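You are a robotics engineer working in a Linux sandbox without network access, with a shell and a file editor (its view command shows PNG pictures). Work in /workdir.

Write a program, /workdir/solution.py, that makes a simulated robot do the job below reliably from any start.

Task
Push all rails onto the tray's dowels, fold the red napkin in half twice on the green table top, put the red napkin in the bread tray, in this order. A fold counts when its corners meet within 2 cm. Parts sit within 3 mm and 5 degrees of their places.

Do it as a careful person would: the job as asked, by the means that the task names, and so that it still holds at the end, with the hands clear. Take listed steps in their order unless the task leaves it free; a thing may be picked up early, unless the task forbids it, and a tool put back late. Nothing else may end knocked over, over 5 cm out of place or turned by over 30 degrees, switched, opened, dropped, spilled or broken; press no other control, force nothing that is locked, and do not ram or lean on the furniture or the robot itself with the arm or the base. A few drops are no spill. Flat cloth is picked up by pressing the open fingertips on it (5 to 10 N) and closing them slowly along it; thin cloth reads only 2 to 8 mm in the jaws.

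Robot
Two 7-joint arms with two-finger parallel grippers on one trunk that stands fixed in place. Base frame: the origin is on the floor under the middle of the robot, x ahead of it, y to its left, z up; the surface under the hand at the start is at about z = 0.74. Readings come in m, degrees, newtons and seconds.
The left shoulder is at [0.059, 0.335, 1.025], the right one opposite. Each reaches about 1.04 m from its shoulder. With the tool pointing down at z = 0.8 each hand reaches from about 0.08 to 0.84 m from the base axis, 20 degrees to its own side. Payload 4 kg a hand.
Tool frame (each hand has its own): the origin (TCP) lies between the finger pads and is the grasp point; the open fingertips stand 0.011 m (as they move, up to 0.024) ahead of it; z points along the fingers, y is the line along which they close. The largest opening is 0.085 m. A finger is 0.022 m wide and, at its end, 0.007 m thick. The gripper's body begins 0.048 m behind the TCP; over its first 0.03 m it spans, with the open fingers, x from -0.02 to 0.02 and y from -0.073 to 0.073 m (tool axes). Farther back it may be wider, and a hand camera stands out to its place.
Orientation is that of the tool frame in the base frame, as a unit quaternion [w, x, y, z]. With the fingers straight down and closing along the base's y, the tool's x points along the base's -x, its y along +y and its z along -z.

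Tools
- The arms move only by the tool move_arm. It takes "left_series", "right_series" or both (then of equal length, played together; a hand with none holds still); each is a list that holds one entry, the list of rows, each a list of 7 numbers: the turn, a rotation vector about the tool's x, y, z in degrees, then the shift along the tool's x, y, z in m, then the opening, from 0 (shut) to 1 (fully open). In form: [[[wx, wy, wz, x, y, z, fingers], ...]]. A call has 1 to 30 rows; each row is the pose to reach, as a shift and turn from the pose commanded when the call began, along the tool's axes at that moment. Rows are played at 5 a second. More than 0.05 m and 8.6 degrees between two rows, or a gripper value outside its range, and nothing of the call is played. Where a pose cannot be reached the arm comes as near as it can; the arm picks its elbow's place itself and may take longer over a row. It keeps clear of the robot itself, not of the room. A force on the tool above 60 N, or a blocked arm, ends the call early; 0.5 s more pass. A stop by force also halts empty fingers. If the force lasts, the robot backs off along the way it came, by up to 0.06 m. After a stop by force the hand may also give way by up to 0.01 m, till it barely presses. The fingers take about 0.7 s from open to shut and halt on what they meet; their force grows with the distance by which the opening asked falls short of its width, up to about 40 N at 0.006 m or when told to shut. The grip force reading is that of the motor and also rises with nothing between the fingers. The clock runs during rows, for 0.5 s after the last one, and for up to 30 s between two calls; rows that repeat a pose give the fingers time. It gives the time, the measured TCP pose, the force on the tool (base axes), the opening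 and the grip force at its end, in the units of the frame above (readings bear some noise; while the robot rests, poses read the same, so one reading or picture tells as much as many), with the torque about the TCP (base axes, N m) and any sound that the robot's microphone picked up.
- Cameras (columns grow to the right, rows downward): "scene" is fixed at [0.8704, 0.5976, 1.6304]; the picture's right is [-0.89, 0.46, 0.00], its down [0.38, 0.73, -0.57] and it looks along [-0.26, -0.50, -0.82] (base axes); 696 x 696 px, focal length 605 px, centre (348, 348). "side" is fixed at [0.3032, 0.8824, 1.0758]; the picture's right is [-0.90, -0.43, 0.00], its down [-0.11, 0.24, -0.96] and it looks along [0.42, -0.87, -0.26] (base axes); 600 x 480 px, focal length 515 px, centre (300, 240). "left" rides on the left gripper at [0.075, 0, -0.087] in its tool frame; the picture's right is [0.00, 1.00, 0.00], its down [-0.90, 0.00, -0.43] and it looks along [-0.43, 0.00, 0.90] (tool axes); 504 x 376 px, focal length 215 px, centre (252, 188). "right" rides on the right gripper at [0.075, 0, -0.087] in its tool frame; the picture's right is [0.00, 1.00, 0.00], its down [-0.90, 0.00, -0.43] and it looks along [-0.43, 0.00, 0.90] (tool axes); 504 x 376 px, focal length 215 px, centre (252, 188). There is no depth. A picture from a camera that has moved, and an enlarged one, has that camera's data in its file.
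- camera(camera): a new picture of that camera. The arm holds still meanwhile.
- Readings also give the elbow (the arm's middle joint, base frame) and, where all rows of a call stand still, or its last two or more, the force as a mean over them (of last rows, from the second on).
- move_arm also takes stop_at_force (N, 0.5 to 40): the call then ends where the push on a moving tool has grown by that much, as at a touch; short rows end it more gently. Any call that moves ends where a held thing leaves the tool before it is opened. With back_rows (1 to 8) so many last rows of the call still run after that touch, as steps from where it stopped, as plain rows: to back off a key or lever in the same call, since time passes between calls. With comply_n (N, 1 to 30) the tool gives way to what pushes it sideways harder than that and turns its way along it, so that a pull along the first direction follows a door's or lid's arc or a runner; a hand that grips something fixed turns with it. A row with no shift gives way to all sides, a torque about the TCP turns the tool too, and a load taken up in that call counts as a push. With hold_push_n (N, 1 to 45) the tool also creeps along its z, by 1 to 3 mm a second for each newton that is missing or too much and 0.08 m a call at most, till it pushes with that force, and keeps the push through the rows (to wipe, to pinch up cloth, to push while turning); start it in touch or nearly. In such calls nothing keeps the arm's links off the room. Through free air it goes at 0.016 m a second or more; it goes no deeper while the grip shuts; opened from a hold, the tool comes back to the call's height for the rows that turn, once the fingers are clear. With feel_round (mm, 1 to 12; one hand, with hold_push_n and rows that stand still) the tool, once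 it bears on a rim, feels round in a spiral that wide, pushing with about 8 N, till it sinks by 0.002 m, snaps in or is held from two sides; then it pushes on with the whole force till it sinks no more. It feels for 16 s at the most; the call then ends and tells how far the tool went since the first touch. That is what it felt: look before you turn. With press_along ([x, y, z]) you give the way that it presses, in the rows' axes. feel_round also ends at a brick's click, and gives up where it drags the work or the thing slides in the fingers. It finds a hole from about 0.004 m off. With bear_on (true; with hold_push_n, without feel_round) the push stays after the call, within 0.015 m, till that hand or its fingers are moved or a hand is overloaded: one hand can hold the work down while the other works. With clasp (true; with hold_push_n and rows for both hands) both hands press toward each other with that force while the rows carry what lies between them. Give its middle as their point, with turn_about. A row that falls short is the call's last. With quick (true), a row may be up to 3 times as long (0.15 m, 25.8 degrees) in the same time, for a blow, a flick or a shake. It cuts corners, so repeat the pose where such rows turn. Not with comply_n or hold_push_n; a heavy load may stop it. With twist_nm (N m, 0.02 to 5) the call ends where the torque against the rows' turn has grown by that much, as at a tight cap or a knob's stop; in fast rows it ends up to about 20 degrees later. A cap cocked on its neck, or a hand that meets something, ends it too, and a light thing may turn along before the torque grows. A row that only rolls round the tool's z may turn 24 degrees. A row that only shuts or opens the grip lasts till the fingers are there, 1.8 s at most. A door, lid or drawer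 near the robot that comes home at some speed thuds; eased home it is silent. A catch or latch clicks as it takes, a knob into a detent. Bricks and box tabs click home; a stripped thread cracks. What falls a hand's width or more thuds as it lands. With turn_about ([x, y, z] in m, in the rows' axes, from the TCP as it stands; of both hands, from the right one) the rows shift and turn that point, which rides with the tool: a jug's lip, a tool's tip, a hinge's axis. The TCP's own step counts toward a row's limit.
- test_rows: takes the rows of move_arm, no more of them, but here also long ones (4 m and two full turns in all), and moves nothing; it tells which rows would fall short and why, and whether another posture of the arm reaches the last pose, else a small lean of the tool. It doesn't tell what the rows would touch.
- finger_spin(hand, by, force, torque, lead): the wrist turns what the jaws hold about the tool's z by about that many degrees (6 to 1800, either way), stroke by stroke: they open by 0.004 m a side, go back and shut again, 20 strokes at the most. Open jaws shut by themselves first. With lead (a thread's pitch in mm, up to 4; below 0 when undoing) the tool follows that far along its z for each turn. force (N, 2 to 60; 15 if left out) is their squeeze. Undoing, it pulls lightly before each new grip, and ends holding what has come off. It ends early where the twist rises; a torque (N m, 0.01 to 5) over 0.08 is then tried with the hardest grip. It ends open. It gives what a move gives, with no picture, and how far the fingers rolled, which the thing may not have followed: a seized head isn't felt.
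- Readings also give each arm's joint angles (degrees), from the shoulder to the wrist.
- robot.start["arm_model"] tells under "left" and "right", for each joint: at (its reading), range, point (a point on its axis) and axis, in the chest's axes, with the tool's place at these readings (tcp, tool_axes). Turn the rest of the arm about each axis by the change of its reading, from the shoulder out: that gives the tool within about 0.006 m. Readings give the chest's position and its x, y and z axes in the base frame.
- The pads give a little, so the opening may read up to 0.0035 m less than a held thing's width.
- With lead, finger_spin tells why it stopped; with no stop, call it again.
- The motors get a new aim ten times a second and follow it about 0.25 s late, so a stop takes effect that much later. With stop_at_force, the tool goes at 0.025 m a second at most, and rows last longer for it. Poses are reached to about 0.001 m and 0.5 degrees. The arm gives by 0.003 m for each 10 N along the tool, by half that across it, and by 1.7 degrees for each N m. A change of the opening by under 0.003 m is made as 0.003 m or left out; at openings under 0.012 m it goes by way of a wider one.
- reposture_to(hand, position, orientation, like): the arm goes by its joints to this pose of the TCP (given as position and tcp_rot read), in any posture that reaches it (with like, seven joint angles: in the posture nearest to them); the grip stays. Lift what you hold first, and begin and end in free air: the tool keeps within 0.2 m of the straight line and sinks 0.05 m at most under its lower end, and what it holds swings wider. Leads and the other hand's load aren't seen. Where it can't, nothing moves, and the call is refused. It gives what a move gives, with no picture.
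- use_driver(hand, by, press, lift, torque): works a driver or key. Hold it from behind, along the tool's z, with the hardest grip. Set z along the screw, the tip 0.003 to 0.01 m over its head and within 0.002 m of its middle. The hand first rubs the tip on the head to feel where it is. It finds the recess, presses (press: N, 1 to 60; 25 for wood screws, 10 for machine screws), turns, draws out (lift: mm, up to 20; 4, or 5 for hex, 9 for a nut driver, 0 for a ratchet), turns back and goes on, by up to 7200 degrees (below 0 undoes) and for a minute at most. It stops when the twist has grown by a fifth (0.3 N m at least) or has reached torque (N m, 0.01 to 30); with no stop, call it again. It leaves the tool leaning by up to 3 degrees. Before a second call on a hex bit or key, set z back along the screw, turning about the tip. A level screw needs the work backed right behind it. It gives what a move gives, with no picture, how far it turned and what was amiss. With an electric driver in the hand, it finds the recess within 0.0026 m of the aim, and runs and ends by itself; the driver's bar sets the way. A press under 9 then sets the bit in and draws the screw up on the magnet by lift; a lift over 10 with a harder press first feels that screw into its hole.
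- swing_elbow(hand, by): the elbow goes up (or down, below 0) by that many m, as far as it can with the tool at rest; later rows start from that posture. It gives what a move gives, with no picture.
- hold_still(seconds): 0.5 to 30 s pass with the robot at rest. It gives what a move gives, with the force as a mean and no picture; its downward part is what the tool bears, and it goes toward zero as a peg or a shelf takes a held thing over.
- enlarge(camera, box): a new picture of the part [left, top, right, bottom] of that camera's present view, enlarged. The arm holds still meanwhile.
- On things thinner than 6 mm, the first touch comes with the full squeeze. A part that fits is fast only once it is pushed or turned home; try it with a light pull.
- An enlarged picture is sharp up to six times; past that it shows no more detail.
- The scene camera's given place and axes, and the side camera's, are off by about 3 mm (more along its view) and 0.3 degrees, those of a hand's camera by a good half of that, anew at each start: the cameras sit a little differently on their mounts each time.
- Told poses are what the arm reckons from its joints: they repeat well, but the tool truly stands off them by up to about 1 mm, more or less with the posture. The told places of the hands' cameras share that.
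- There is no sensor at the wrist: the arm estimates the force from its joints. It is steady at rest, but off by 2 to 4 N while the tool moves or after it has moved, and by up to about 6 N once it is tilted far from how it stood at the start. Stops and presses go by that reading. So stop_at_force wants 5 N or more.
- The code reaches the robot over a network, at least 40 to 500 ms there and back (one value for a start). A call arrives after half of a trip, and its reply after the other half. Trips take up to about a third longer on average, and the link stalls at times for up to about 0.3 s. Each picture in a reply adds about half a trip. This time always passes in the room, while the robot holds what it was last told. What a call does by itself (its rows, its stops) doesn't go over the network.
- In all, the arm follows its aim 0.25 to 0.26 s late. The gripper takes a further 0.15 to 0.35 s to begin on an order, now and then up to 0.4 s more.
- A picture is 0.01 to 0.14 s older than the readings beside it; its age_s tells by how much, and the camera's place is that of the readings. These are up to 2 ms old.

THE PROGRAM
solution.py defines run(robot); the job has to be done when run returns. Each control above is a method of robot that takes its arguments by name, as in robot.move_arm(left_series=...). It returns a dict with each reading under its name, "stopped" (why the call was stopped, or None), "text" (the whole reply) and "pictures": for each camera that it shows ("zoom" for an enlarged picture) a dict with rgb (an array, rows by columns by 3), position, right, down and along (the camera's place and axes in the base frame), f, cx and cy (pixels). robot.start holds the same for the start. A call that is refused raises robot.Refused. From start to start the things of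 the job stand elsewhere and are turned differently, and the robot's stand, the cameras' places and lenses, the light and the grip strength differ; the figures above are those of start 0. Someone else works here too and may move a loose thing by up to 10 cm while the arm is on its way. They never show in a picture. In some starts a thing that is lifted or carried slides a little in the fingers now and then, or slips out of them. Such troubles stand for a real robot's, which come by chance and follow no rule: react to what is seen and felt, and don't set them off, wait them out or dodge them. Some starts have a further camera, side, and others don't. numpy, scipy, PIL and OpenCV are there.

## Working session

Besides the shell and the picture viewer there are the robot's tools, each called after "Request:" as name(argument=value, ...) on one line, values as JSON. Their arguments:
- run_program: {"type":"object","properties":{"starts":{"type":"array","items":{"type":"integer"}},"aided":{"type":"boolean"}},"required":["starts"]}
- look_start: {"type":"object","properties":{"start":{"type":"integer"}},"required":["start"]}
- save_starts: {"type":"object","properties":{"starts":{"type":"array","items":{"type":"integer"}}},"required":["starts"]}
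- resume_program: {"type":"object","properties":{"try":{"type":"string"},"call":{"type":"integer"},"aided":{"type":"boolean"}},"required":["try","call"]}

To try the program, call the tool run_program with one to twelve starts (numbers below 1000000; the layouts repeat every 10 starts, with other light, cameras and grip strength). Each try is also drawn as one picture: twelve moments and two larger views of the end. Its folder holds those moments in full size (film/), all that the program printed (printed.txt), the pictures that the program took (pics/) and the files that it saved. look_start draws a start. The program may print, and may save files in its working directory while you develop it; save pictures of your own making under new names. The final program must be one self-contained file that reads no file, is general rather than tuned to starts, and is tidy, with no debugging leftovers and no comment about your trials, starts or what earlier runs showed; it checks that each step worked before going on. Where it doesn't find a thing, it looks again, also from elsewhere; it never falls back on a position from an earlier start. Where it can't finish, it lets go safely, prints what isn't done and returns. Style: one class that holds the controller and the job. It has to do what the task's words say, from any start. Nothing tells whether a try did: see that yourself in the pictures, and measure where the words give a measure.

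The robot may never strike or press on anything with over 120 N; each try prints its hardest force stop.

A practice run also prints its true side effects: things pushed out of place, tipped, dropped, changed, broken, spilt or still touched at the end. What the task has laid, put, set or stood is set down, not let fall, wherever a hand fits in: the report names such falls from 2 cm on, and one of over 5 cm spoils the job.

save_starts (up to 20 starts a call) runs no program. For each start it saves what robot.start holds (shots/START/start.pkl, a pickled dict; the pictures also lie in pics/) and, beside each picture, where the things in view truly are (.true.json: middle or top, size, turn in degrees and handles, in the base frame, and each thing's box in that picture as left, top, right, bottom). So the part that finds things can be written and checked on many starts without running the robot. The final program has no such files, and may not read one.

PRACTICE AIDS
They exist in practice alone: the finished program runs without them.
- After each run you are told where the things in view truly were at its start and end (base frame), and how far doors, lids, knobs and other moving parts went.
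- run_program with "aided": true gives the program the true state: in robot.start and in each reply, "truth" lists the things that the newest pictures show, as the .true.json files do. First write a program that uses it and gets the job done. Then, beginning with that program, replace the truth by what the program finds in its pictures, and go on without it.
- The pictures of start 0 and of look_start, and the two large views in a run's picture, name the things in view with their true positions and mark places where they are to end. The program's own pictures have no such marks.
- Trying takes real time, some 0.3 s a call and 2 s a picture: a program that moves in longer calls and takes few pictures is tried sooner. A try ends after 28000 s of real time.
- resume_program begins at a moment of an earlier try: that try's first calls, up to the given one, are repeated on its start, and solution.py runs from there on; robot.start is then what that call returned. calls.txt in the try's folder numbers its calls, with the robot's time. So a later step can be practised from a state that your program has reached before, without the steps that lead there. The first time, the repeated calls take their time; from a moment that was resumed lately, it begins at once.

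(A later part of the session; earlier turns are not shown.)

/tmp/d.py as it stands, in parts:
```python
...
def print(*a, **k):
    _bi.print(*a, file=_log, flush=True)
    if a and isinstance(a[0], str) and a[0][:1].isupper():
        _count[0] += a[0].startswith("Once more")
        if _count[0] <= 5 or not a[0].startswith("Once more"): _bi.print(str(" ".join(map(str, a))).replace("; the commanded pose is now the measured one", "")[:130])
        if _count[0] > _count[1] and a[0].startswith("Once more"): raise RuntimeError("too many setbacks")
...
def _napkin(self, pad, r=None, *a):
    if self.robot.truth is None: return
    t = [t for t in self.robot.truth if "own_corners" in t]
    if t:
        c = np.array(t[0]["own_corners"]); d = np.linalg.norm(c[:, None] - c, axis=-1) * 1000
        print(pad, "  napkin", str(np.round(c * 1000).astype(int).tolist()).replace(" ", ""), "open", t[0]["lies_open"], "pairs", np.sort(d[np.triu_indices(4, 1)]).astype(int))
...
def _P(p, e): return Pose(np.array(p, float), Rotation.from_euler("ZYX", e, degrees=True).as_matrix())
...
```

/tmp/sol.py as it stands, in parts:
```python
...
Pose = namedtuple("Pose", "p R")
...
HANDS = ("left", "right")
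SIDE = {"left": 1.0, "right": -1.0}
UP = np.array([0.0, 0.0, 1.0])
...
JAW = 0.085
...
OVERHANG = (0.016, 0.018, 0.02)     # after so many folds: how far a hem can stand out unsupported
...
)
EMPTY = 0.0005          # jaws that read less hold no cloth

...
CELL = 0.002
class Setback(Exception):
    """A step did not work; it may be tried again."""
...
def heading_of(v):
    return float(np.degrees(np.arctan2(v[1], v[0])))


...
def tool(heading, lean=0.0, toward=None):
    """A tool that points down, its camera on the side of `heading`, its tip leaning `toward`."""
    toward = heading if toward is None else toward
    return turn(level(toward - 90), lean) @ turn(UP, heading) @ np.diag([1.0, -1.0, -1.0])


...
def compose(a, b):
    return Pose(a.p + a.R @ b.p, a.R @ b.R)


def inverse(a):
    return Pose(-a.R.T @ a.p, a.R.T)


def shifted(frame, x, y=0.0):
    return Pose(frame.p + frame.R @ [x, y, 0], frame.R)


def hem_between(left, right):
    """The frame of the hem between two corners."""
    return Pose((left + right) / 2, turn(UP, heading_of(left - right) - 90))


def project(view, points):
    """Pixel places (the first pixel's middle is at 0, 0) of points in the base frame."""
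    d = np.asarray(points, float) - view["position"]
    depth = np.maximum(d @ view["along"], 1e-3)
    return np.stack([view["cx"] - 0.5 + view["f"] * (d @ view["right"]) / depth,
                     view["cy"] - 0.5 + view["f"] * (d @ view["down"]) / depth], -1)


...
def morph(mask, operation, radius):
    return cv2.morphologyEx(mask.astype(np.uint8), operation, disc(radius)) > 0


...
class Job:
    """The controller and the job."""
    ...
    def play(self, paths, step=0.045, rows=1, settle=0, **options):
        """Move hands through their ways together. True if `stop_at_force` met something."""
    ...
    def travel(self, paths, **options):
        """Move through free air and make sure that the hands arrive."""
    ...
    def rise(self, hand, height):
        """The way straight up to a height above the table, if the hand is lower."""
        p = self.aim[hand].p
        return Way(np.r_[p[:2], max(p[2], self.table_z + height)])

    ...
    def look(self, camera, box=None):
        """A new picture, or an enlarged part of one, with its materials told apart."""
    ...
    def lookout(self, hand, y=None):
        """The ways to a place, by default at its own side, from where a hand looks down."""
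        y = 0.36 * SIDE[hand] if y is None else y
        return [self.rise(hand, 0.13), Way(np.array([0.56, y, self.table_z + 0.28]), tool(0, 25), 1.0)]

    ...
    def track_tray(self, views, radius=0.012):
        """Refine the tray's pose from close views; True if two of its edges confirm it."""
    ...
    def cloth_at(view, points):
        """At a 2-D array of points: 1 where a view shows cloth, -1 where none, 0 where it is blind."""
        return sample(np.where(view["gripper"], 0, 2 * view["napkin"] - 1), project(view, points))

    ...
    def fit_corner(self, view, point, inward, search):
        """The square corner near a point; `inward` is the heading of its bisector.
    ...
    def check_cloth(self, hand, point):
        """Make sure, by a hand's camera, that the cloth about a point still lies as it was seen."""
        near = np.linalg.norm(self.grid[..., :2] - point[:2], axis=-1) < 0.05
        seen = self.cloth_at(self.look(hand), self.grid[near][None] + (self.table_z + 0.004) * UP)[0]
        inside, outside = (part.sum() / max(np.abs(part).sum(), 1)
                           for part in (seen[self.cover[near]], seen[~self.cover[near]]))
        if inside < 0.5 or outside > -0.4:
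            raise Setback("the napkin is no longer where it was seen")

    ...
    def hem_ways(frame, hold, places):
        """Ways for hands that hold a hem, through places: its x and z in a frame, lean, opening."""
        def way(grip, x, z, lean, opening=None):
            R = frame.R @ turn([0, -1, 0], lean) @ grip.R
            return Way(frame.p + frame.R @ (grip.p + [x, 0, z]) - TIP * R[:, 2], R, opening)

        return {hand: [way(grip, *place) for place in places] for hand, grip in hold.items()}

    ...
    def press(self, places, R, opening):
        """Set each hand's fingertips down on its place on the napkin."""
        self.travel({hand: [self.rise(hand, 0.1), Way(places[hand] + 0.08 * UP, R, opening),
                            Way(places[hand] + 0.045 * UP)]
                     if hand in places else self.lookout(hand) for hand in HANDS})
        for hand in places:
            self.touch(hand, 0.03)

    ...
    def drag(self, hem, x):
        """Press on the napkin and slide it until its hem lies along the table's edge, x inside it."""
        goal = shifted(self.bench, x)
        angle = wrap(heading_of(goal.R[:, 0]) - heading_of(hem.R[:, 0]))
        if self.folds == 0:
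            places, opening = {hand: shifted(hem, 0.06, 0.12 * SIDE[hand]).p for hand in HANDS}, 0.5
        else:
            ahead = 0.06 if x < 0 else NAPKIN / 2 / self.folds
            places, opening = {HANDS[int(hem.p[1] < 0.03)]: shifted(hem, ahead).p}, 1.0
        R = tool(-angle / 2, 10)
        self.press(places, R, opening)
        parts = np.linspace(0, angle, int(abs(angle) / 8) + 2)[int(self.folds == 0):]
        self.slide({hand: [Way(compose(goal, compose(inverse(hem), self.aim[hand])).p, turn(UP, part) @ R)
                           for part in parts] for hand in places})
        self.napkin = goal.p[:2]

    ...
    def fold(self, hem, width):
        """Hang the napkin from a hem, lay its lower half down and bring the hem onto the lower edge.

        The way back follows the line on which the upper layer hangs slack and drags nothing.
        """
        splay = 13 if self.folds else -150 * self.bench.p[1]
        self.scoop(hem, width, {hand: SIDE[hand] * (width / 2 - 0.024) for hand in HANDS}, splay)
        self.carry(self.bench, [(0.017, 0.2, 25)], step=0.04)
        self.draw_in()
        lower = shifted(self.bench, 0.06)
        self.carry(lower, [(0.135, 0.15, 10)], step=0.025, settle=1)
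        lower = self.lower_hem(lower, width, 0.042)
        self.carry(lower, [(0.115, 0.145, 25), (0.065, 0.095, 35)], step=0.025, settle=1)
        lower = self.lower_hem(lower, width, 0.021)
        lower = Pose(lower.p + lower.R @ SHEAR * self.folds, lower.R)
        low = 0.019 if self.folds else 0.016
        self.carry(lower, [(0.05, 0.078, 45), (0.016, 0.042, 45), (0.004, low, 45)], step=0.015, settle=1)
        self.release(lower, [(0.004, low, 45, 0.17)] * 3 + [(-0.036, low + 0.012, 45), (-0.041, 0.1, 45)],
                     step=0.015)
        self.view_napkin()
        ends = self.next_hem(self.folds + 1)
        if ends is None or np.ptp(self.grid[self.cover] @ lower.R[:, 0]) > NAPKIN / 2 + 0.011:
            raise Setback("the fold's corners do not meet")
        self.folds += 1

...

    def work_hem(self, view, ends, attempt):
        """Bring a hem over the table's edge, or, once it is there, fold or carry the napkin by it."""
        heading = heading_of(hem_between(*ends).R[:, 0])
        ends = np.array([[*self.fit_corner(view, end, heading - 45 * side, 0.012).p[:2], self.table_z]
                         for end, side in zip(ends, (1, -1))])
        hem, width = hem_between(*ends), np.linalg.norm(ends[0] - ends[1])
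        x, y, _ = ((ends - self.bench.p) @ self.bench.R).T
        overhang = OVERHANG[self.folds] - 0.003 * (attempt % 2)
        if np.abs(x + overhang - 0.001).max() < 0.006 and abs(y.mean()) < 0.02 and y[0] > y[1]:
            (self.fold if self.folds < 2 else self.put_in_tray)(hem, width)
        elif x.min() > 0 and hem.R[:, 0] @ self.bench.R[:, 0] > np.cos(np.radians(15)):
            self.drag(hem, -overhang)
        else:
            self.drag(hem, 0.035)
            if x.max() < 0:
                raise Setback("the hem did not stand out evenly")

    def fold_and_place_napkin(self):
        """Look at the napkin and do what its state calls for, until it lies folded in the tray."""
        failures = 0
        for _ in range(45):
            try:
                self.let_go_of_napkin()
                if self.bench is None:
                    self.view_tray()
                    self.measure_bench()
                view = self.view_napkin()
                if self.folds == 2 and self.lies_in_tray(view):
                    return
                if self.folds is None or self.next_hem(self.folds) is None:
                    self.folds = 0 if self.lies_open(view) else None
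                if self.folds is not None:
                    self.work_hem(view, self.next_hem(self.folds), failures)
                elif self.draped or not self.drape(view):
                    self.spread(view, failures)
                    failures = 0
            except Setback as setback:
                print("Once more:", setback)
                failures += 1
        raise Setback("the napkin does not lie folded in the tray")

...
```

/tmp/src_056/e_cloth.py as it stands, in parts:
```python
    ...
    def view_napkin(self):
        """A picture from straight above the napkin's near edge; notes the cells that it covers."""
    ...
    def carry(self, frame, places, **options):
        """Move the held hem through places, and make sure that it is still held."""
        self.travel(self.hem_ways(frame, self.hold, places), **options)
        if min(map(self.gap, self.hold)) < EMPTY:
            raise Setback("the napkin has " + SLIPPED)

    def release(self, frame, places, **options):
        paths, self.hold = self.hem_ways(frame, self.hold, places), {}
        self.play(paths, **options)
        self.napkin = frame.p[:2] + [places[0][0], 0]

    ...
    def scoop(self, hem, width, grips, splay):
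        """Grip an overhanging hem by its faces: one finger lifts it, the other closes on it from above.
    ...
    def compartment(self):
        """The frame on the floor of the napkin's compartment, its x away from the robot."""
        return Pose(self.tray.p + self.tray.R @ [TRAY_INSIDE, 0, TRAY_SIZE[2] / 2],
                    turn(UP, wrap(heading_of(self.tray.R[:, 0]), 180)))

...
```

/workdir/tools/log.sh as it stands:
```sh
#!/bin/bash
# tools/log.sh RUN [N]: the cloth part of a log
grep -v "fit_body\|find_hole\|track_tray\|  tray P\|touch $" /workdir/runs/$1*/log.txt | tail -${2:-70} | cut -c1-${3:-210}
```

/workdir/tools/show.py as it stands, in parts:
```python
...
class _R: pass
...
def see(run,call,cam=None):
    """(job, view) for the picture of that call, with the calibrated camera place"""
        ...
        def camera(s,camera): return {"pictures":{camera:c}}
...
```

```bash
cd /workdir && grep -B3 -A4 "would meet" runs/05[26]*/log.txt | grep -v "Once more\|! fold\|napkin\|sides" | cut -c6-230 | head -60
```

```text
052_start45/log.txt-> fold (P([ 0.4813 -0.0018  0.74  ]|[2.4 0.  0. ]), 0.1589)  [call 249 t=480]
052_start45/log.txt-  > scoop (P([ 0.4813 -0.0018  0.74  ]|[2.4 0.  0. ]), 0.1589, {left: 0.0555, right: -0.0555}, 13)  [call 249 t=480]
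052_start45/log.txt:      [253]  ['left hand out of reach, approached as far as the arm can: row 1 (row 1: the arm would meet the other arm; short by 0.021 m and 0.0 degrees)']
052_start45/log.txt-      carried (0.0, 0.04, 45) gaps [0.002, 0.002]
052_start45/log.txt-     gaps [0.002, 0.002] {left: P([0.024  0.0545 0.    ]|[ 87.6  13.  180. ]), right: P([ 0.0194 -0.0563  0.    ]|[ -92.4   13.  -180. ])}
052_start45/log.txt-      lower corner ([0.59   0.1185 0.742 ], -54.9709, 0.9734, 0.9288539)

052_start46/log.txt-> fold (P([ 0.4813 -0.0006  0.74  ]|[0.7 0.  0. ]), 0.1581)  [call 348 t=579]
052_start46/log.txt-  > scoop (P([ 0.4813 -0.0006  0.74  ]|[0.7 0.  0. ]), 0.1581, {left: 0.0550, right: -0.0550}, 13)  [call 348 t=579]
052_start46/log.txt:      [352]  ['left hand out of reach, approached as far as the arm can: row 1 (row 1: the arm would meet the other arm; short by 0.021 m and 0.0 degrees)']
052_start46/log.txt-      carried (0.0, 0.04, 45) gaps [0.0019, 0.0019]
052_start46/log.txt-     gaps [0.0019, 0.0019] {left: P([0.0221 0.0546 0.    ]|[ 88.8  13.  180. ]), right: P([ 0.0198 -0.0555  0.    ]|[ -91.2   13.  -180. ])}
052_start46/log.txt-      lower corner ([0.58   0.1085 0.742 ], -53.0492, 0.8063, 0.7410996)

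052_start48/log.txt-> fold (P([ 0.4828 -0.0017  0.74  ]|[1.6 0.  0. ]), 0.1612)  [call 361 t=611]
052_start48/log.txt-  > scoop (P([ 0.4828 -0.0017  0.74  ]|[1.6 0.  0. ]), 0.1612, {left: 0.0566, right: -0.0566}, 13)  [call 361 t=611]
052_start48/log.txt:      [365]  ['left hand out of reach, approached as far as the arm can: row 1 (row 1: the arm would meet the other arm; short by 0.021 m and 0.0 degrees)']
052_start48/log.txt-      carried (0.0, 0.04, 45) gaps [0.002, 0.002]
052_start48/log.txt-     gaps [0.002, 0.002] {left: P([0.021 0.056 0.   ]|[ 88.2  13.  180. ]), right: P([ 0.0173 -0.0572  0.    ]|[ -91.8   13.  -180. ])}
052_start48/log.txt-      lower corner ([0.5834 0.1034 0.742 ], -55.2504, 0.9134, 0.91631126)

056_start55/log.txt-> fold (P([ 0.4813 -0.0016  0.74  ]|[2.9 0.  0. ]), 0.1598)  [call 261 t=475]
056_start55/log.txt-  > scoop (P([ 0.4813 -0.0016  0.74  ]|[2.9 0.  0. ]), 0.1598, {left: 0.0559, right: -0.0559}, 13)  [call 261 t=475]
056_start55/log.txt:      [265]  ['left hand out of reach, approached as far as the arm can: row 1 (row 1: the arm would meet the other arm; short by 0.021 m and 0.0 degrees)']
056_start55/log.txt-      carried (0.0, 0.04, 45) gaps [0.002, 0.002]
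056_start55/log.txt-     gaps [0.002, 0.002] {left: P([0.024  0.0547 0.    ]|[ 87.1  13.  180. ]), right: P([ 0.0184 -0.0569  0.    ]|[ -92.9   13.  -180. ])}
056_start55/log.txt-      lower corner ([0.5985 0.1229 0.742 ], -54.9815, 0.8304, 0.9198399)

056_start55/log.txt-> fold (P([0.4844 0.0008 0.74  ]|[-1.4  0.   0. ]), 0.1578)  [call 313 t=587]
056_start55/log.txt-  > scoop (P([0.4844 0.0008 0.74  ]|[-1.4  0.   0. ]), 0.1578, {left: 0.0549, right: -0.0549}, 13)  [call 313 t=587]
056_start55/log.txt:      [314]  ['left hand out of reach, approached as far as the arm can: row 14 (row 14: the arm would meet the other arm; short by 0.02 m and 5.0 degrees)']
056_start55/log.txt:      [315]  ['left hand out of reach, approached as far as the arm can: row 1 (row 1: the arm would meet the other arm; short by 0.019 m and 5.0 degrees)']
056_start55/log.txt:      [316]  ['left hand out of reach, approached as far as the arm can: row 1 (row 1: the arm would meet the other arm; short by 0.019 m and 5.0 degrees)']
056_start55/log.txt-  ! scoop: the left hand does not get to its place [call 316]

056_start55/log.txt-> fold (P([0.484  0.0013 0.74  ]|[-1.7  0.   0. ]), 0.1582)  [call 318 t=600]
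056_start55/log.txt-  > scoop (P([0.484  0.0013 0.74  ]|[-1.7  0.   0. ]), 0.1582, {left: 0.0551, right: -0.0551}, 13)  [call 318 t=600]
056_start55/log.txt:      [322]  ['left hand out of reach, approached as far as the arm can: row 1 (row 1: the arm would meet the other arm; short by 0.021 m and 0.0 degrees)']
056_start55/log.txt-      carried (0.0, 0.04, 45) gaps [0.002, 0.002]
056_start55/log.txt-     gaps [0.002, 0.002] {left: P([0.0168 0.0556 0.    ]|[ 91.7  13.  180. ]), right: P([ 0.0201 -0.0545  0.    ]|[-88.3  13.  180. ])}
056_start55/log.txt-      lower corner ([0.5655 0.0941 0.742 ], -50.9815, 0.9264, 0.7344678)

056_start56/log.txt-> fold (P([ 0.4812 -0.0026  0.74  ]|[1.8 0.  0. ]), 0.1559)  [call 364 t=566]
056_start56/log.txt-  > scoop (P([ 0.4812 -0.0026  0.74  ]|[1.8 0.  0. ]), 0.1559, {left: 0.0539, right: -0.0539}, 13)  [call 364 t=566]
056_start56/log.txt:      [368]  ['left hand out of reach, approached as far as the arm can: row 1 (row 1: the arm would meet the other arm; short by 0.021 m and 0.0 degrees)']
056_start56/log.txt-      carried (0.0, 0.04, 45) gaps [0.0021, 0.0021]
056_start56/log.txt-     gaps [0.0021, 0.0021] {left: P([0.0227 0.0531 0.    ]|[ 87.9  13.  180. ]), right: P([ 0.0186 -0.0547  0.    ]|[-92.1  13.  180. ])}
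056_start56/log.txt-      lower corner ([0.5843 0.1136 0.742 ], -55.2918, 0.9015, 0.8956269)
```

```bash
cd /workdir && python3 - <<'EOF'
p='src/e_cloth.py'; s=open(p).read()
old=s[s.index("    def work_hem(self, view, ends, attempt):"):s.index("    def fold_and_place_napkin(self):")]
new='''    def work_hem(self, view, ends, attempt):
        """Bring a hem over the table's edge, or, once it is there, fold or carry the napkin by it.

        Corners that stand out over the edge droop and look short; there the outline counts.
        """
        outline = hem_between(*ends)
        heading = heading_of(outline.R[:, 0])
        ends = np.array([[*self.fit_corner(view, end, heading - 45 * side, 0.012).p[:2], self.table_z]
                         for end, side in zip(ends, (1, -1))])
        hem, width = hem_between(*ends), np.linalg.norm(ends[0] - ends[1])
        inside = (ends - self.bench.p) @ self.bench.R[:, 0]
        if inside.max() < 0.002 or self.folds == 1:
            hem = shifted(outline, 0.0015, outline.R[:, 1] @ (hem.p - outline.p))
        (x, y, _), R = compose(inverse(self.bench), hem)
        askew, overhang = abs(heading_of(R[:, 0])), OVERHANG[self.folds] - 0.003 * (attempt % 2)
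        if (inside.max() < 0.002 and abs(x + overhang - 0.001) < 0.005 and abs(y) < 0.02
                and width / 2 * np.radians(askew) < 0.008):
            (self.fold if self.folds < 2 else self.put_in_tray)(hem, width)
        elif inside.min() > 0 and askew < 15:
            self.drag(hem, -overhang)
        else:
            self.drag(hem, 0.035)
            if inside.max() < 0.002:
                raise Setback("the hem did not stand out evenly")

'''
s=s.replace(old,new)
s=s.replace('''        R = tool(-angle / 2, 10)
        self.press(places, R, opening)
''','''        if self.folds == 1:
            angle += np.clip(angle, -TWIST_LAG, TWIST_LAG)
        R = tool(-angle / 2, 10)
        self.press(places, R, opening)
''')
old=s[s.index("        near = np.linalg.norm(self.grid[..., :2] - point[:2], axis=-1) < 0.05\n"):s.index("        if inside < 0.5 or outside > -0.4:")]
new='''        near = np.linalg.norm(self.grid[..., :2] - point[:2], axis=-1) < 0.055
        seen = self.cloth_at(self.look(hand), self.grid[near][None] + (self.table_z + 0.004) * UP)[0]
        parts = morph(self.cover, cv2.MORPH_ERODE, 2), ~morph(self.cover, cv2.MORPH_DILATE, 4)
        inside, outside = (seen[part[near]].sum() / max(np.abs(seen[part[near]]).sum(), 1) for part in parts)
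'''
s=s.replace(old,new)
open(p,'w').write(s)
p='src/a_head.py'; s=open(p).read()
s=s.replace("EMPTY = 0.0005 ","TWIST_LAG = 3.5         # degrees by which a long strip lags behind the fingertips that turn it\nEMPTY = 0.0005 ")
open(p,'w').write(s)
EOF
cat > dev/splay.py <<'EOF'
def _main(job):
    job.bench = Pose(np.array([0.5, 0, 0.74]), np.eye(3))
    def jaws(x, z, opening):
        across, back = opening * JAW / 2, 0.013 * opening ** 2
        return x + (across + back) * np.sqrt(0.5), z + (across - back) * np.sqrt(0.5), 45, opening
    for splay, half in ((13, 0.053), (16, 0.053), (19, 0.053), (22, 0.053), (19, 0.047)):
        print("Splay", splay, half)
        job.travel({h: job.lookout(h) for h in HANDS})
        hold = {h: Pose(np.array([0, half * SIDE[h], 0]), tool(90 * SIDE[h], -splay)) for h in HANDS}
        P = job.hem_ways(job.bench, hold, [jaws(-0.035, 0.06, 0.9)])
        job.play({h: [job.rise(h, 0.11), *P[h]] for h in HANDS}, settle=1)
        for places, step in (([jaws(-0.03, -0.03, 0.9)], .045), ([jaws(-0.01, -0.03, 0.9), jaws(-0.01, 0.003, 0.9), jaws(-0.01, 0.003, 0)], .012), ([(0, 0.08, 45), (0.017, 0.2, 25)], .04),
                       ([(0.0, 0.38, 0), (-0.11, 0.38, 0)], .035), ([(-0.11, 0.2, 10), (0.047, 0.19, 15), (0.147, 0.17, 20), (0.28, 0.11, 30)], .035),
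                       ([(0.195, 0.15, 10), (0.175, 0.145, 25), (0.125, 0.095, 35), (0.11, 0.078, 45), (0.064, 0.06, 45), (0.02, 0.1, 45)], .025)):
            job.play(job.hem_ways(job.bench, hold, places), step=step)
            print("   done", places[-1], job.now["left_joint angles"], job.now["right_joint angles"])
EOF
tools/dev.sh dev/splay.py; tools/build.sh "" /tmp/sol.py; grep -n "check_cloth\|no longer where" -B6 runs/056_start84/log.txt runs/056_start64/log.txt | grep "pinch\|no longer" | cut -c1-250
```

```text
runs/056_start84/log.txt-266-  > pinch ({left: ([ 0.537 -0.124  0.742], -62.5010, 0.9148, 0.87519354), right: ([ 0.65 -0.33  0.74], 124.38763, 0.0000, 0.0000)})  [call 176 t=245]
runs/056_start84/log.txt:268:  ! pinch: the napkin is no longer where it was seen [call 181]
runs/056_start84/log.txt:269:! spread: the napkin is no longer where it was seen [call 181]
runs/056_start84/log.txt:270:Once more: the napkin is no longer where it was seen
runs/056_start84/log.txt-280-  > pinch ({left: ([ 0.538 -0.124  0.742], -63.8533, 0.8716, 0.88683593), right: ([ 0.648 -0.332  0.74 ], 117.990746, 0.0000, 0.0000)})  [call 184 t=260]
runs/056_start84/log.txt:282:  ! pinch: the napkin is no longer where it was seen [call 189]
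runs/056_start84/log.txt:283:! spread: the napkin is no longer where it was seen [call 189]
runs/056_start84/log.txt:284:Once more: the napkin is no longer where it was seen
runs/056_start64/log.txt-272-  > pinch ({left: ([ 0.537 -0.124  0.742], -62.8021, 0.9055, 0.87112826), right: ([ 0.652 -0.328  0.74 ], 128.40009, 0.0000, 0.0000)})  [call 178 t=298]
runs/056_start64/log.txt:274:  ! pinch: the napkin is no longer where it was seen [call 183]
runs/056_start64/log.txt:275:! spread: the napkin is no longer where it was seen [call 183]
runs/056_start64/log.txt:276:Once more: the napkin is no longer where it was seen
```

Request:
run_program(starts=[0], aided=true)

```text
start 0: the program ran to its end; ended at 145 s after 41 calls; force stops 0; side effects: none; picture: runs/057_start0/film.png
truly, at the start (base frame, m): short tray rail middle [0.644, 0.134, 0.755], turned 4.0 degrees; short tray rail middle [0.663, 0.295, 0.755], turned -179.0 degrees; short tray rail middle [0.706, 0.21, 0.755], turned 12.0 degrees; long tray rail middle [0.709, 0.053, 0.755], turned 8.0 degrees; long tray rail middle [0.765, 0.38, 0.755], turned 3.0 degrees; red napkin middle [0.696, -0.08, 0.758], its own corners [[0.727, -0.055, 0.741], [0.767, -0.117, 0.759], [0.688, -0.214, 0.741], [0.616, 0.012, 0.741]], 32% lying open; green table top top [0.77, -0.08, 0.74], turned -90.0 degrees; bread tray inside top [0.675, -0.415, 0.752], turned -90.0 degrees; bread tray middle [0.71, -0.415, 0.758], turned -90.0 degrees
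truly, at the end (base frame, m): short tray rail middle [0.644, 0.134, 0.755], turned 4.0 degrees; short tray rail middle [0.663, 0.295, 0.755], turned -179.0 degrees; short tray rail middle [0.706, 0.21, 0.755], turned 12.0 degrees; long tray rail middle [0.709, 0.053, 0.755], turned 8.0 degrees; long tray rail middle [0.765, 0.38, 0.755], turned 3.0 degrees; red napkin middle [0.696, -0.08, 0.758], its own corners [[0.727, -0.055, 0.741], [0.767, -0.117, 0.759], [0.688, -0.214, 0.741], [0.616, 0.012, 0.741]], 32% lying open; green table top top [0.77, -0.08, 0.74], turned -90.0 degrees; bread tray inside top [0.675, -0.415, 0.752], turned -90.0 degrees; bread tray middle [0.71, -0.415, 0.758], turned -90.0 degrees
Splay 13 0.053
Splay 16 0.053
Splay 19 0.053
Splay 22 0.053
Splay 19 0.047
END call 41 t 145.4
```

```bash
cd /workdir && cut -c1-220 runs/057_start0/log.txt
```

```text
Splay 13 0.053
   done (np.float64(0.0044926687862797965), np.float64(-0.010399000025508896), 45, 0.9) [33.5, 55.5, -12.2, 134.1, -27.0, -58.9, -96.2] [41.9, 54.2, -1.4, 134.2, -22.8, -54.5, -105.9]
   done (np.float64(-0.01), np.float64(0.003), 45, 0) [34.7, 53.2, -13.1, 136.4, -29.2, -58.9, -96.2] [43.9, 51.8, -1.4, 136.6, -24.5, -54.3, -106.3]
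   done (0.017, 0.2, 25) [72.9, 23.7, 55.2, 111.3, -42.4, 31.8, -79.7] [58.7, 19.3, 34.5, 110.7, -24.8, 26.8, -96.0]
   done (-0.11, 0.38, 0) [74.6, 12.8, 56.7, 80.6, -22.9, 87.8, -109.1] [53.0, 10.0, 27.3, 79.8, -16.2, 85.6, -115.9]
   done (0.28, 0.11, 30) [37.0, 53.6, 35.5, 71.4, -54.0, 37.0, -70.7] [28.8, 50.8, 17.8, 71.2, -32.2, 30.1, -83.6]
   done (0.02, 0.1, 45) [18.1, 38.1, -31.1, 132.0, -45.9, -45.7, -70.4] [35.6, 33.8, -7.2, 132.7, -34.8, -36.4, -87.0]
Splay 16 0.053
   done (np.float64(0.0044926687862797965), np.float64(-0.010399000025508896), 45, 0.9) [11.8, 65.2, -38.3, 134.6, -29.7, -71.8, -73.1] [20.7, 59.9, -25.9, 135.2, -26.1, -66.3, -85.1]
   done (np.float64(-0.01), np.float64(0.003), 45, 0) [12.8, 63.7, -39.9, 137.2, -31.9, -73.8, -74.1] [21.9, 57.7, -26.8, 137.7, -28.3, -66.8, -85.9]
   done (0.017, 0.2, 25) [-17.9, 36.8, -72.7, 109.9, -114.9, -42.4, 7.1] [64.6, 20.7, 45.6, 112.4, -42.1, 29.2, -78.0]
   done (-0.11, 0.38, 0) [-22.4, 32.9, -93.1, 79.8, -153.2, -85.6, 25.1] [64.3, 9.6, 43.6, 82.5, -21.7, 84.7, -110.4]
   done (0.28, 0.11, 30) [-6.4, 63.5, -58.2, 70.6, -109.9, -42.2, 34.0] [32.6, 52.3, 29.0, 72.4, -53.9, 35.1, -67.0]
   done (0.02, 0.1, 45) [-0.7, 50.3, -56.6, 133.3, -47.5, -60.0, -55.3] [6.3, 43.8, -44.9, 133.4, -44.1, -52.6, -64.1]
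Splay 19 0.053
   done (np.float64(0.0044926687862797965), np.float64(-0.010399000025508896), 45, 0.9) [62.4, 61.9, 33.8, 137.8, -172.3, 60.5, 34.4] [1.2, 73.9, -49.7, 135.8, -26.1, -78.1, -60.8]
   done (np.float64(-0.01), np.float64(0.003), 45, 0) [64.5, 59.8, 34.5, 140.5, -172.6, 60.4, 34.4] [2.4, 71.9, -51.0, 138.5, -28.5, -79.7, -62.3]
   done (0.017, 0.2, 25) [-9.7, 25.1, -50.3, 111.7, -139.0, -24.7, 28.1] [-23.0, 47.9, -86.3, 111.2, -103.8, -52.1, 1.5]
   done (-0.11, 0.38, 0) [-27.1, 30.3, -91.2, 82.1, -158.8, -80.9, 30.1] [-23.9, 40.8, -104.9, 82.4, -144.4, -87.2, 16.9]
   done (0.28, 0.11, 30) [-7.3, 62.4, -55.0, 71.3, -116.9, -37.1, 39.4] [-11.3, 70.4, -71.7, 71.3, -99.5, -47.8, 33.7]
   done (0.02, 0.1, 45) [-0.9, 47.5, -51.0, 134.8, -39.5, -54.4, -61.5] [-9.4, 62.2, -70.7, 134.6, -46.7, -70.3, -44.2]
Splay 22 0.053
   done (np.float64(0.0044926687862797965), np.float64(-0.010399000025508896), 45, 0.9) [-3.1, 76.5, -50.9, 136.7, -21.1, -77.5, -57.5] [-7.5, 82.6, -58.3, 136.6, -22.5, -80.7, -48.2]
   done (np.float64(-0.01), np.float64(0.003), 45, 0) [-2.2, 74.9, -52.4, 139.4, -23.1, -79.4, -59.0] [-6.0, 80.8, -59.4, 139.3, -24.7, -83.1, -50.3]
   done (0.017, 0.2, 25) [-25.6, 47.2, -85.4, 112.6, -104.2, -46.6, 2.8] [-25.6, 55.4, -93.6, 112.7, -98.2, -56.7, 0.2]
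   done (-0.11, 0.38, 0) [-27.8, 40.6, -105.8, 84.8, -146.3, -83.1, 18.5] [-24.7, 46.0, -111.7, 84.6, -139.5, -87.6, 12.5]
   done (0.28, 0.11, 30) [-13.1, 71.0, -72.0, 71.9, -101.8, -44.9, 36.6] [-14.1, 75.5, -80.1, 72.1, -93.8, -50.7, 34.8]
   done (0.02, 0.1, 45) [-12.7, 63.6, -70.6, 135.7, -41.7, -67.5, -43.9] [-14.4, 70.9, -78.4, 135.6, -44.2, -74.6, -36.2]
Splay 19 0.047
   done (np.float64(0.0044926687862797965), np.float64(-0.010399000025508896), 45, 0.9) [0.6, 75.7, -52.3, 135.1, -27.1, -79.5, -58.1] [-2.0, 79.6, -56.9, 135.1, -27.6, -82.3, -52.5]
   done (np.float64(-0.01), np.float64(0.003), 45, 0) [1.9, 73.9, -53.5, 137.6, -29.4, -81.0, -59.7] [-0.5, 77.6, -58.2, 137.5, -30.2, -84.0, -54.4]
   done (0.017, 0.2, 25) [-22.0, 52.3, -90.4, 110.8, -100.2, -57.8, -0.7] [-21.6, 56.2, -94.4, 110.7, -97.5, -62.9, -1.8]
   done (-0.11, 0.38, 0) [-21.3, 43.9, -108.2, 82.1, -140.3, -89.6, 12.9] [-19.9, 45.7, -110.3, 81.8, -137.9, -91.6, 10.8]
   done (0.28, 0.11, 30) [-11.1, 72.6, -75.9, 70.9, -95.0, -51.2, 32.0] [-11.7, 75.4, -81.0, 70.9, -91.0, -54.7, 32.2]
   done (0.02, 0.1, 45) [-9.5, 65.9, -74.4, 133.9, -47.5, -74.1, -40.9] [-9.8, 68.5, -76.8, 133.9, -47.7, -77.0, -38.8]
END call 41 t 145.4
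```

```bash
cd /workdir && sed -i 's/splay = 13 if self.folds/splay = 17 if self.folds/' src/e_cloth.py && tools/build.sh "" /tmp/sol.py && cat > /tmp/t1.py <<'EOF'
import sys; sys.path.insert(0,'/workdir/tools')
from show import *
def vals(j,v,point,cover):
    near = np.linalg.norm(j.grid[..., :2] - point[:2], axis=-1) < 0.055
    seen = j.cloth_at(v, j.grid[near][None] + (j.table_z + 0.004) * UP)[0]
    parts = morph(cover, cv2.MORPH_ERODE, 2), ~morph(cover, cv2.MORPH_DILATE, 4)
    return tuple(round(float(seen[part[near]].sum() / max(np.abs(seen[part[near]]).sum(), 1)),2) for part in parts)
for run in ('056_start84','056_start64','056_start54','056_start58','056_start59'):
    L=open(f'/workdir/runs/{run}/log.txt').read().split('\n')
    C=[l.split() for l in open(f'/workdir/runs/{run}/calls.txt') if l[0].isdigit()]
    for l in L:
        m=re.search(r'> pinch \(\{left: \(\[(.*?)\].*right: \(\[(.*?)\].*call (\d+)',l)
        pts=None
        if m: pts=[np.array(m[i].split(),float) for i in (1,2)]; c0=int(m[3])
        m=re.search(r'> scoop \(P\(\[(.*?)\].*\), (0\.\d+), \{left.*call (\d+)',l)
        if m: p=np.array(m[1].split(),float); pts=[p+[0,s*float(m[2])/2,0] for s in (1,-1)]; c0=int(m[3])
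        if pts:
            cs=[int(c[0]) for c in C if int(c[0])>c0 and c[-1]=='camera'][:2]
            for c,p in zip(cs,pts):
                j,v=see(run,c)
                bad=lambda a: int(a[0]<0.5 or a[1]>-0.4)
                print(run,c,vals(j,v,p,j.cover),'shift 24mm',[bad(vals(j,v,p+np.r_[np.array(d)*CELL,0],np.roll(j.cover,d,(0,1)))) for d in ((12,0),(-12,0),(0,12),(0,-12))],'40mm',[bad(vals(j,v,p+np.r_[np.array(d)*CELL,0],np.roll(j.cover,d,(0,1)))) for d in ((20,0),(-20,0),(0,20),(0,-20))])
EOF
python3 /tmp/t1.py
```

```text
056_start84 178 (1.0, -1.0) shift 24mm [0, 1, 1, 0] 40mm [0, 1, 1, 1]
056_start84 181 (0.62, -1.0) shift 24mm [1, 0, 0, 1] 40mm [1, 0, 0, 1]
056_start84 186 (1.0, -1.0) shift 24mm [0, 1, 1, 0] 40mm [0, 1, 1, 1]
056_start84 189 (0.63, -1.0) shift 24mm [1, 0, 0, 1] 40mm [1, 0, 0, 1]
056_start84 194 (0.76, -1.0) shift 24mm [1, 0, 1, 0] 40mm [1, 1, 1, 1]
056_start84 197 (0.67, -1.0) shift 24mm [1, 0, 0, 1] 40mm [1, 0, 0, 1]
056_start84 215 (1.0, -1.0) shift 24mm [0, 1, 1, 0] 40mm [1, 1, 1, 0]
056_start84 218 (0.96, -1.0) shift 24mm [0, 0, 1, 1] 40mm [1, 1, 1, 1]
056_start84 234 (0.99, -1.0) shift 24mm [0, 1, 1, 0] 40mm [1, 1, 1, 1]
056_start84 237 (1.0, -1.0) shift 24mm [0, 1, 1, 1] 40mm [1, 1, 1, 1]
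056_start84 264 (1.0, -1.0) shift 24mm [0, 1, 1, 0] 40mm [1, 1, 1, 0]
056_start84 267 (1.0, -1.0) shift 24mm [0, 1, 0, 1] 40mm [0, 1, 0, 1]
056_start84 304 (1.0, -1.0) shift 24mm [0, 1, 1, 0] 40mm [0, 1, 1, 1]
056_start84 305 (1.0, -0.99) shift 24mm [0, 0, 0, 1] 40mm [0, 1, 1, 1]
056_start84 338 (1.0, -1.0) shift 24mm [0, 1, 1, 0] 40mm [0, 1, 1, 1]
056_start84 339 (1.0, -1.0) shift 24mm [0, 1, 0, 1] 40mm [0, 1, 0, 1]
056_start64 180 (1.0, -1.0) shift 24mm [0, 1, 1, 0] 40mm [0, 1, 1, 1]
056_start64 183 (0.66, -1.0) shift 24mm [1, 0, 0, 1] 40mm [1, 0, 0, 1]
056_start64 188 (1.0, -1.0) shift 24mm [0, 1, 1, 0] 40mm [0, 1, 1, 1]
056_start64 191 (1.0, -1.0) shift 24mm [0, 0, 1, 1] 40mm [0, 0, 1, 1]
056_start64 215 (1.0, -1.0) shift 24mm [0, 1, 1, 0] 40mm [0, 1, 1, 0]
056_start64 218 (1.0, -1.0) shift 24mm [0, 1, 0, 1] 40mm [1, 1, 0, 1]
056_start54 217 (1.0, -1.0) shift 24mm [0, 1, 1, 0] 40mm [0, 1, 1, 1]
056_start54 220 (0.82, -1.0) shift 24mm [1, 0, 0, 1] 40mm [1, 0, 1, 1]
056_start54 243 (1.0, -1.0) shift 24mm [0, 1, 1, 0] 40mm [0, 1, 1, 1]
056_start54 244 (1.0, -0.99) shift 24mm [0, 1, 0, 1] 40mm [1, 1, 1, 1]
056_start54 277 (1.0, -0.99) shift 24mm [0, 1, 1, 0] 40mm [1, 1, 1, 1]
056_start54 278 (1.0, -1.0) shift 24mm [0, 1, 0, 1] 40mm [0, 1, 1, 1]
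056_start58 191 (1.0, -1.0) shift 24mm [0, 1, 1, 0] 40mm [0, 1, 1, 1]
056_start58 194 (0.96, -1.0) shift 24mm [1, 0, 0, 1] 40mm [1, 1, 1, 1]
056_start58 218 (1.0, -1.0) shift 24mm [0, 1, 1, 0] 40mm [0, 1, 1, 1]
056_start58 219 (1.0, -1.0) shift 24mm [0, 1, 0, 1] 40mm [0, 1, 1, 1]
056_start58 253 (1.0, -1.0) shift 24mm [0, 1, 1, 0] 40mm [0, 1, 1, 1]
056_start58 254 (1.0, -1.0) shift 24mm [0, 1, 0, 1] 40mm [0, 1, 1, 1]
056_start59 180 (1.0, -1.0) shift 24mm [0, 1, 1, 0] 40mm [0, 1, 1, 1]
056_start59 183 (0.98, -1.0) shift 24mm [1, 0, 0, 1] 40mm [1, 1, 1, 1]
056_start59 206 (1.0, -1.0) shift 24mm [0, 1, 1, 0] 40mm [0, 1, 1, 1]
056_start59 207 (1.0, -1.0) shift 24mm [0, 1, 0, 1] 40mm [0, 1, 1, 1]
056_start59 240 (1.0, -0.99) shift 24mm [0, 1, 1, 0] 40mm [0, 1, 1, 1]
056_start59 241 (1.0, -1.0) shift 24mm [0, 1, 0, 1] 40mm [0, 1, 1, 1]
```

```bash
cd /workdir && sed -i 's/if inside < 0.5 or outside > -0.4:/if inside < 0.45 or outside > -0.8:/' src/e_cloth.py && cat > dev/k0.py <<'EOF'
_carry = Job.carry
_SEE = []
def _carry2(self, frame, places, **k):
    _carry(self, frame, places, **k)
    if _SEE: _zoom(self)
Job.carry = _carry2
def _zoom(self):
    cam = self.robot.camera(camera="scene")["pictures"]["scene"]
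    v = {k: np.asarray(cam[k], float) for k in ("position", "right", "down", "along")}; v.update(f=cam["f"], cx=cam["cx"], cy=cam["cy"])
    u = project(v, self.compartment().p + [0, 0, 0.07])
    self.robot.enlarge(camera="scene", box=[int(u[0] - 70), int(u[1] - 70), int(u[0] + 70), int(u[1] + 70)])
    _napkin(self, "   zoom")
_Y = 0.0
def _main(job):
    self = job
    hem, width = _P([0.4781, 0.0006, 0.74], [-0.7, 0, 0]), 0.1603
    self.scoop(hem, width, {"right": _Y}, 0)
    self.carry(hem, [(0.08, 0.21, 15)], step=0.035)
    frame = self.compartment()
    self.carry(frame, [(0.062, 0.2, 15)], step=0.04, settle=1)
    view = self.look("right"); self.track_tray([view], 0.02)
    frame = self.compartment(); _SEE.append(1)
    self.carry(frame, [(0.062, 0.2, 15)], step=0.04, settle=1)
    self.carry(frame, [(0.062, 0.15, 15)], step=0.04, settle=1)
    self.carry(frame, [(0.017, 0.11, 20)], step=0.02)
    self.carry(frame, [(-0.028, 0.064, 26)], step=0.02)
    self.carry(frame, [(-0.073, 0.018, 32)], step=0.02, settle=1)
    self.release(frame, [(-0.073, 0.018, 32, 0.25)] * 3 + [(-0.11, 0.078, 32)], step=0.015)
    _zoom(self)
    job.view_napkin()
EOF
tools/dev.sh dev/k0.py 056_start58 279; tail -12 runs/056_start58/log.txt | cut -c1-200; tools/log.sh 056_start58 32 200 | head -24
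```

```text
  < find_hole = [192.2924 225.5505] [call 295 cpu 0.0]
  < find_hole = [303.8051 229.6769] [call 295 cpu 0.0]
  < find_hole = [332.1215 207.0264] [call 295 cpu 0.0]
  < find_hole = [337.3445  49.8649] [call 295 cpu 0.0]
  < find_hole = [166.5679 200.8306] [call 295 cpu 0.0]
  < find_hole = [172.5778  43.4896] [call 295 cpu 0.0]
  < fit_body = (P([ 0.7104 -0.4689  0.747 ]|[-1.9  0.   0. ]), [1.4146 1.3659 2.0149 1.8507]) [call 295 cpu 0.1]
< check_slots = None [call 295 cpu 0.1]
   seated ['far', 'divider', 'near', 'right', 'left']
   true: [('s', [0.798, -0.471, 0.767], -92.0, 0), ('s', [0.557, -0.464, 0.767], 88.0, 0), ('s', [0.869, -0.473, 0.767], -92.0, 0), ('l', [0.709, -0.595, 0.767], -2.0, 0), ('l', [0.717, -0.344, 0.767]
The rails are on their dowels, and the folded napkin lies in the tray.
END call 296 t 565.0
      lower corner ([0.5659 0.0993 0.742 ], -49.3889, 0.9298, 0.88939273)
       napkin [[567,98,741],[642,90,858],[642,92,857],[565,96,743]] open 0.26 pairs [  2   3 137 138 138 139]
      lower corner ([ 0.5548 -0.0582  0.742 ], 39.1111, 0.9767, 0.35208747)
       napkin [[567,98,741],[642,90,857],[642,92,857],[565,96,743]] open 0.26 pairs [  2   3 137 137 138 138]
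      carried (0.004, 0.019, 45) gaps [0.0019, 0.0019]
  < view_napkin = view [call 271 cpu 0.1]
     sides [0.1631 0.1643] fill 0.97 folds 1
     napkin [[567,98,741],[562,97,745],[561,98,744],[564,97,742]] open 0.26 pairs [1 3 3 3 6 6]
< view_napkin = view [call 273 cpu 0.1]
   sides [0.1635 0.1642] fill 0.98 folds 2
   napkin [[567,98,741],[562,97,745],[561,98,744],[564,97,742]] open 0.26 pairs [1 3 3 3 6 6]
< lies_in_tray = False [call 273 cpu 0.0]
> drag (P([0.5544 0.0177 0.74  ]|[-4.  0.  0.]), -0.0200)  [call 273 t=517]
< view_napkin = view [call 279 cpu 0.1]
   sides [0.1637 0.1643] fill 0.97 folds 2
   napkin [[487,82,736],[481,80,742],[481,81,740],[484,80,739]] open 0.25 pairs [2 3 4 4 7 8]
< lies_in_tray = False [call 279 cpu 0.0]
> put_in_tray (P([0.4781 0.0006 0.74  ]|[-0.7  0.   0. ]), 0.1603)  [call 279 t=529]
  > scoop (P([0.4781 0.0006 0.74  ]|[-0.7  0.   0. ]), 0.1603, {right: 0.0000}, 0)  [call 279 t=529]
      carried (0.0, 0.04, 45) gaps [0.0852, 0.0029]
     gaps [0.0852, 0.0029] {right: P([0.0234 0.0002 0.    ]|[-89.5   0.  180. ])}
  > lay_packet (P([ 0.6781 -0.4661  0.752 ]|[-1.9  0.   0. ]))  [call 288 t=548]
      carried (-0.073, 0.018, 32) gaps [0.0852, 0.0029]
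< view_napkin = view [call 293 cpu 0.1]
```

Request:
resume_program(try="056_start58", call=279, aided=true)

```text
start 58: the program ran to its end; ended at 572 s after 29 calls; force stops 0; side effects: none; picture: runs/058_start58/film.png
truly, at the start (base frame, m): short tray rail middle [0.71, 0.095, 0.755], turned 0.0 degrees; short tray rail middle [0.72, 0.144, 0.755], turned -171.0 degrees; short tray rail middle [0.688, 0.043, 0.755], turned -9.0 degrees; long tray rail middle [0.752, 0.25, 0.755], turned -5.0 degrees; long tray rail middle [0.729, 0.364, 0.755], turned 176.0 degrees; red napkin middle [0.696, -0.13, 0.758], its own corners [[0.727, -0.105, 0.741], [0.767, -0.167, 0.759], [0.688, -0.264, 0.741], [0.616, -0.038, 0.741]], 32% lying open; green table top top [0.77, -0.13, 0.74], turned -90.0 degrees; bread tray inside top [0.675, -0.465, 0.752], turned -90.0 degrees
truly, at the end (base frame, m): short tray rail middle [0.798, -0.471, 0.767], turned -92.0 degrees; short tray rail middle [0.557, -0.464, 0.767], turned 88.0 degrees; short tray rail middle [0.869, -0.473, 0.767], turned -92.0 degrees; long tray rail middle [0.709, -0.595, 0.767], turned -2.0 degrees; long tray rail middle [0.717, -0.344, 0.767], turned 178.0 degrees; red napkin middle [0.679, -0.464, 0.755], its own corners [[0.613, -0.406, 0.753], [0.611, -0.381, 0.755], [0.61, -0.38, 0.754], [0.614, -0.379, 0.753]], 26% lying open; green table top top [0.77, -0.13, 0.74], turned -90.0 degrees; bread tray inside top [0.678, -0.468, 0.752], turned -92.0 degrees; bread tray middle [0.713, -0.469, 0.758], turned -92.0 degrees
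END call 308 t 571.2
```

```bash
cd /workdir && grep "zoom" runs/058_start58/log.txt | cut -c1-200; cat > tools/zooms.py <<'EOF'
import sys,glob,cv2,numpy as np
rows=[]
for run in sys.argv[1:]:
    fs=sorted(glob.glob(f'/workdir/runs/{run}*/pics/*zoom*.png'))[-6:]
    ims=[cv2.resize(cv2.imread(f),(480,480)) for f in fs]
    ims=[np.clip(i*(150/max(np.percentile(i,90),1)),0,255).astype(np.uint8) for i in ims]
    rows+= [np.hstack(ims[:3]),np.hstack(ims[3:])]
cv2.imwrite('/tmp/m.png',np.vstack(rows))
EOF
python3 tools/zooms.py 058
```

```text
   zoom   napkin [[713,-463,926],[718,-430,953],[712,-431,953],[717,-454,936]] open 0.1 pairs [ 6 14 29 29 41 42]
   zoom   napkin [[714,-465,876],[718,-431,902],[712,-432,903],[718,-456,886]] open 0.1 pairs [ 6 14 29 30 42 42]
   zoom   napkin [[669,-456,832],[675,-427,856],[669,-428,856],[673,-449,841]] open 0.14 pairs [ 6 12 26 26 36 38]
   zoom   napkin [[633,-435,778],[636,-415,805],[631,-415,803],[635,-431,786]] open 0.2 pairs [ 5  9 23 24 32 33]
   zoom   napkin [[616,-417,753],[608,-394,767],[607,-397,757],[611,-395,753]] open 0.24 pairs [ 6 10 14 22 22 28]
   zoom   napkin [[613,-406,753],[611,-381,755],[610,-380,754],[614,-379,753]] open 0.26 pairs [ 1  4  4 25 26 27]
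```

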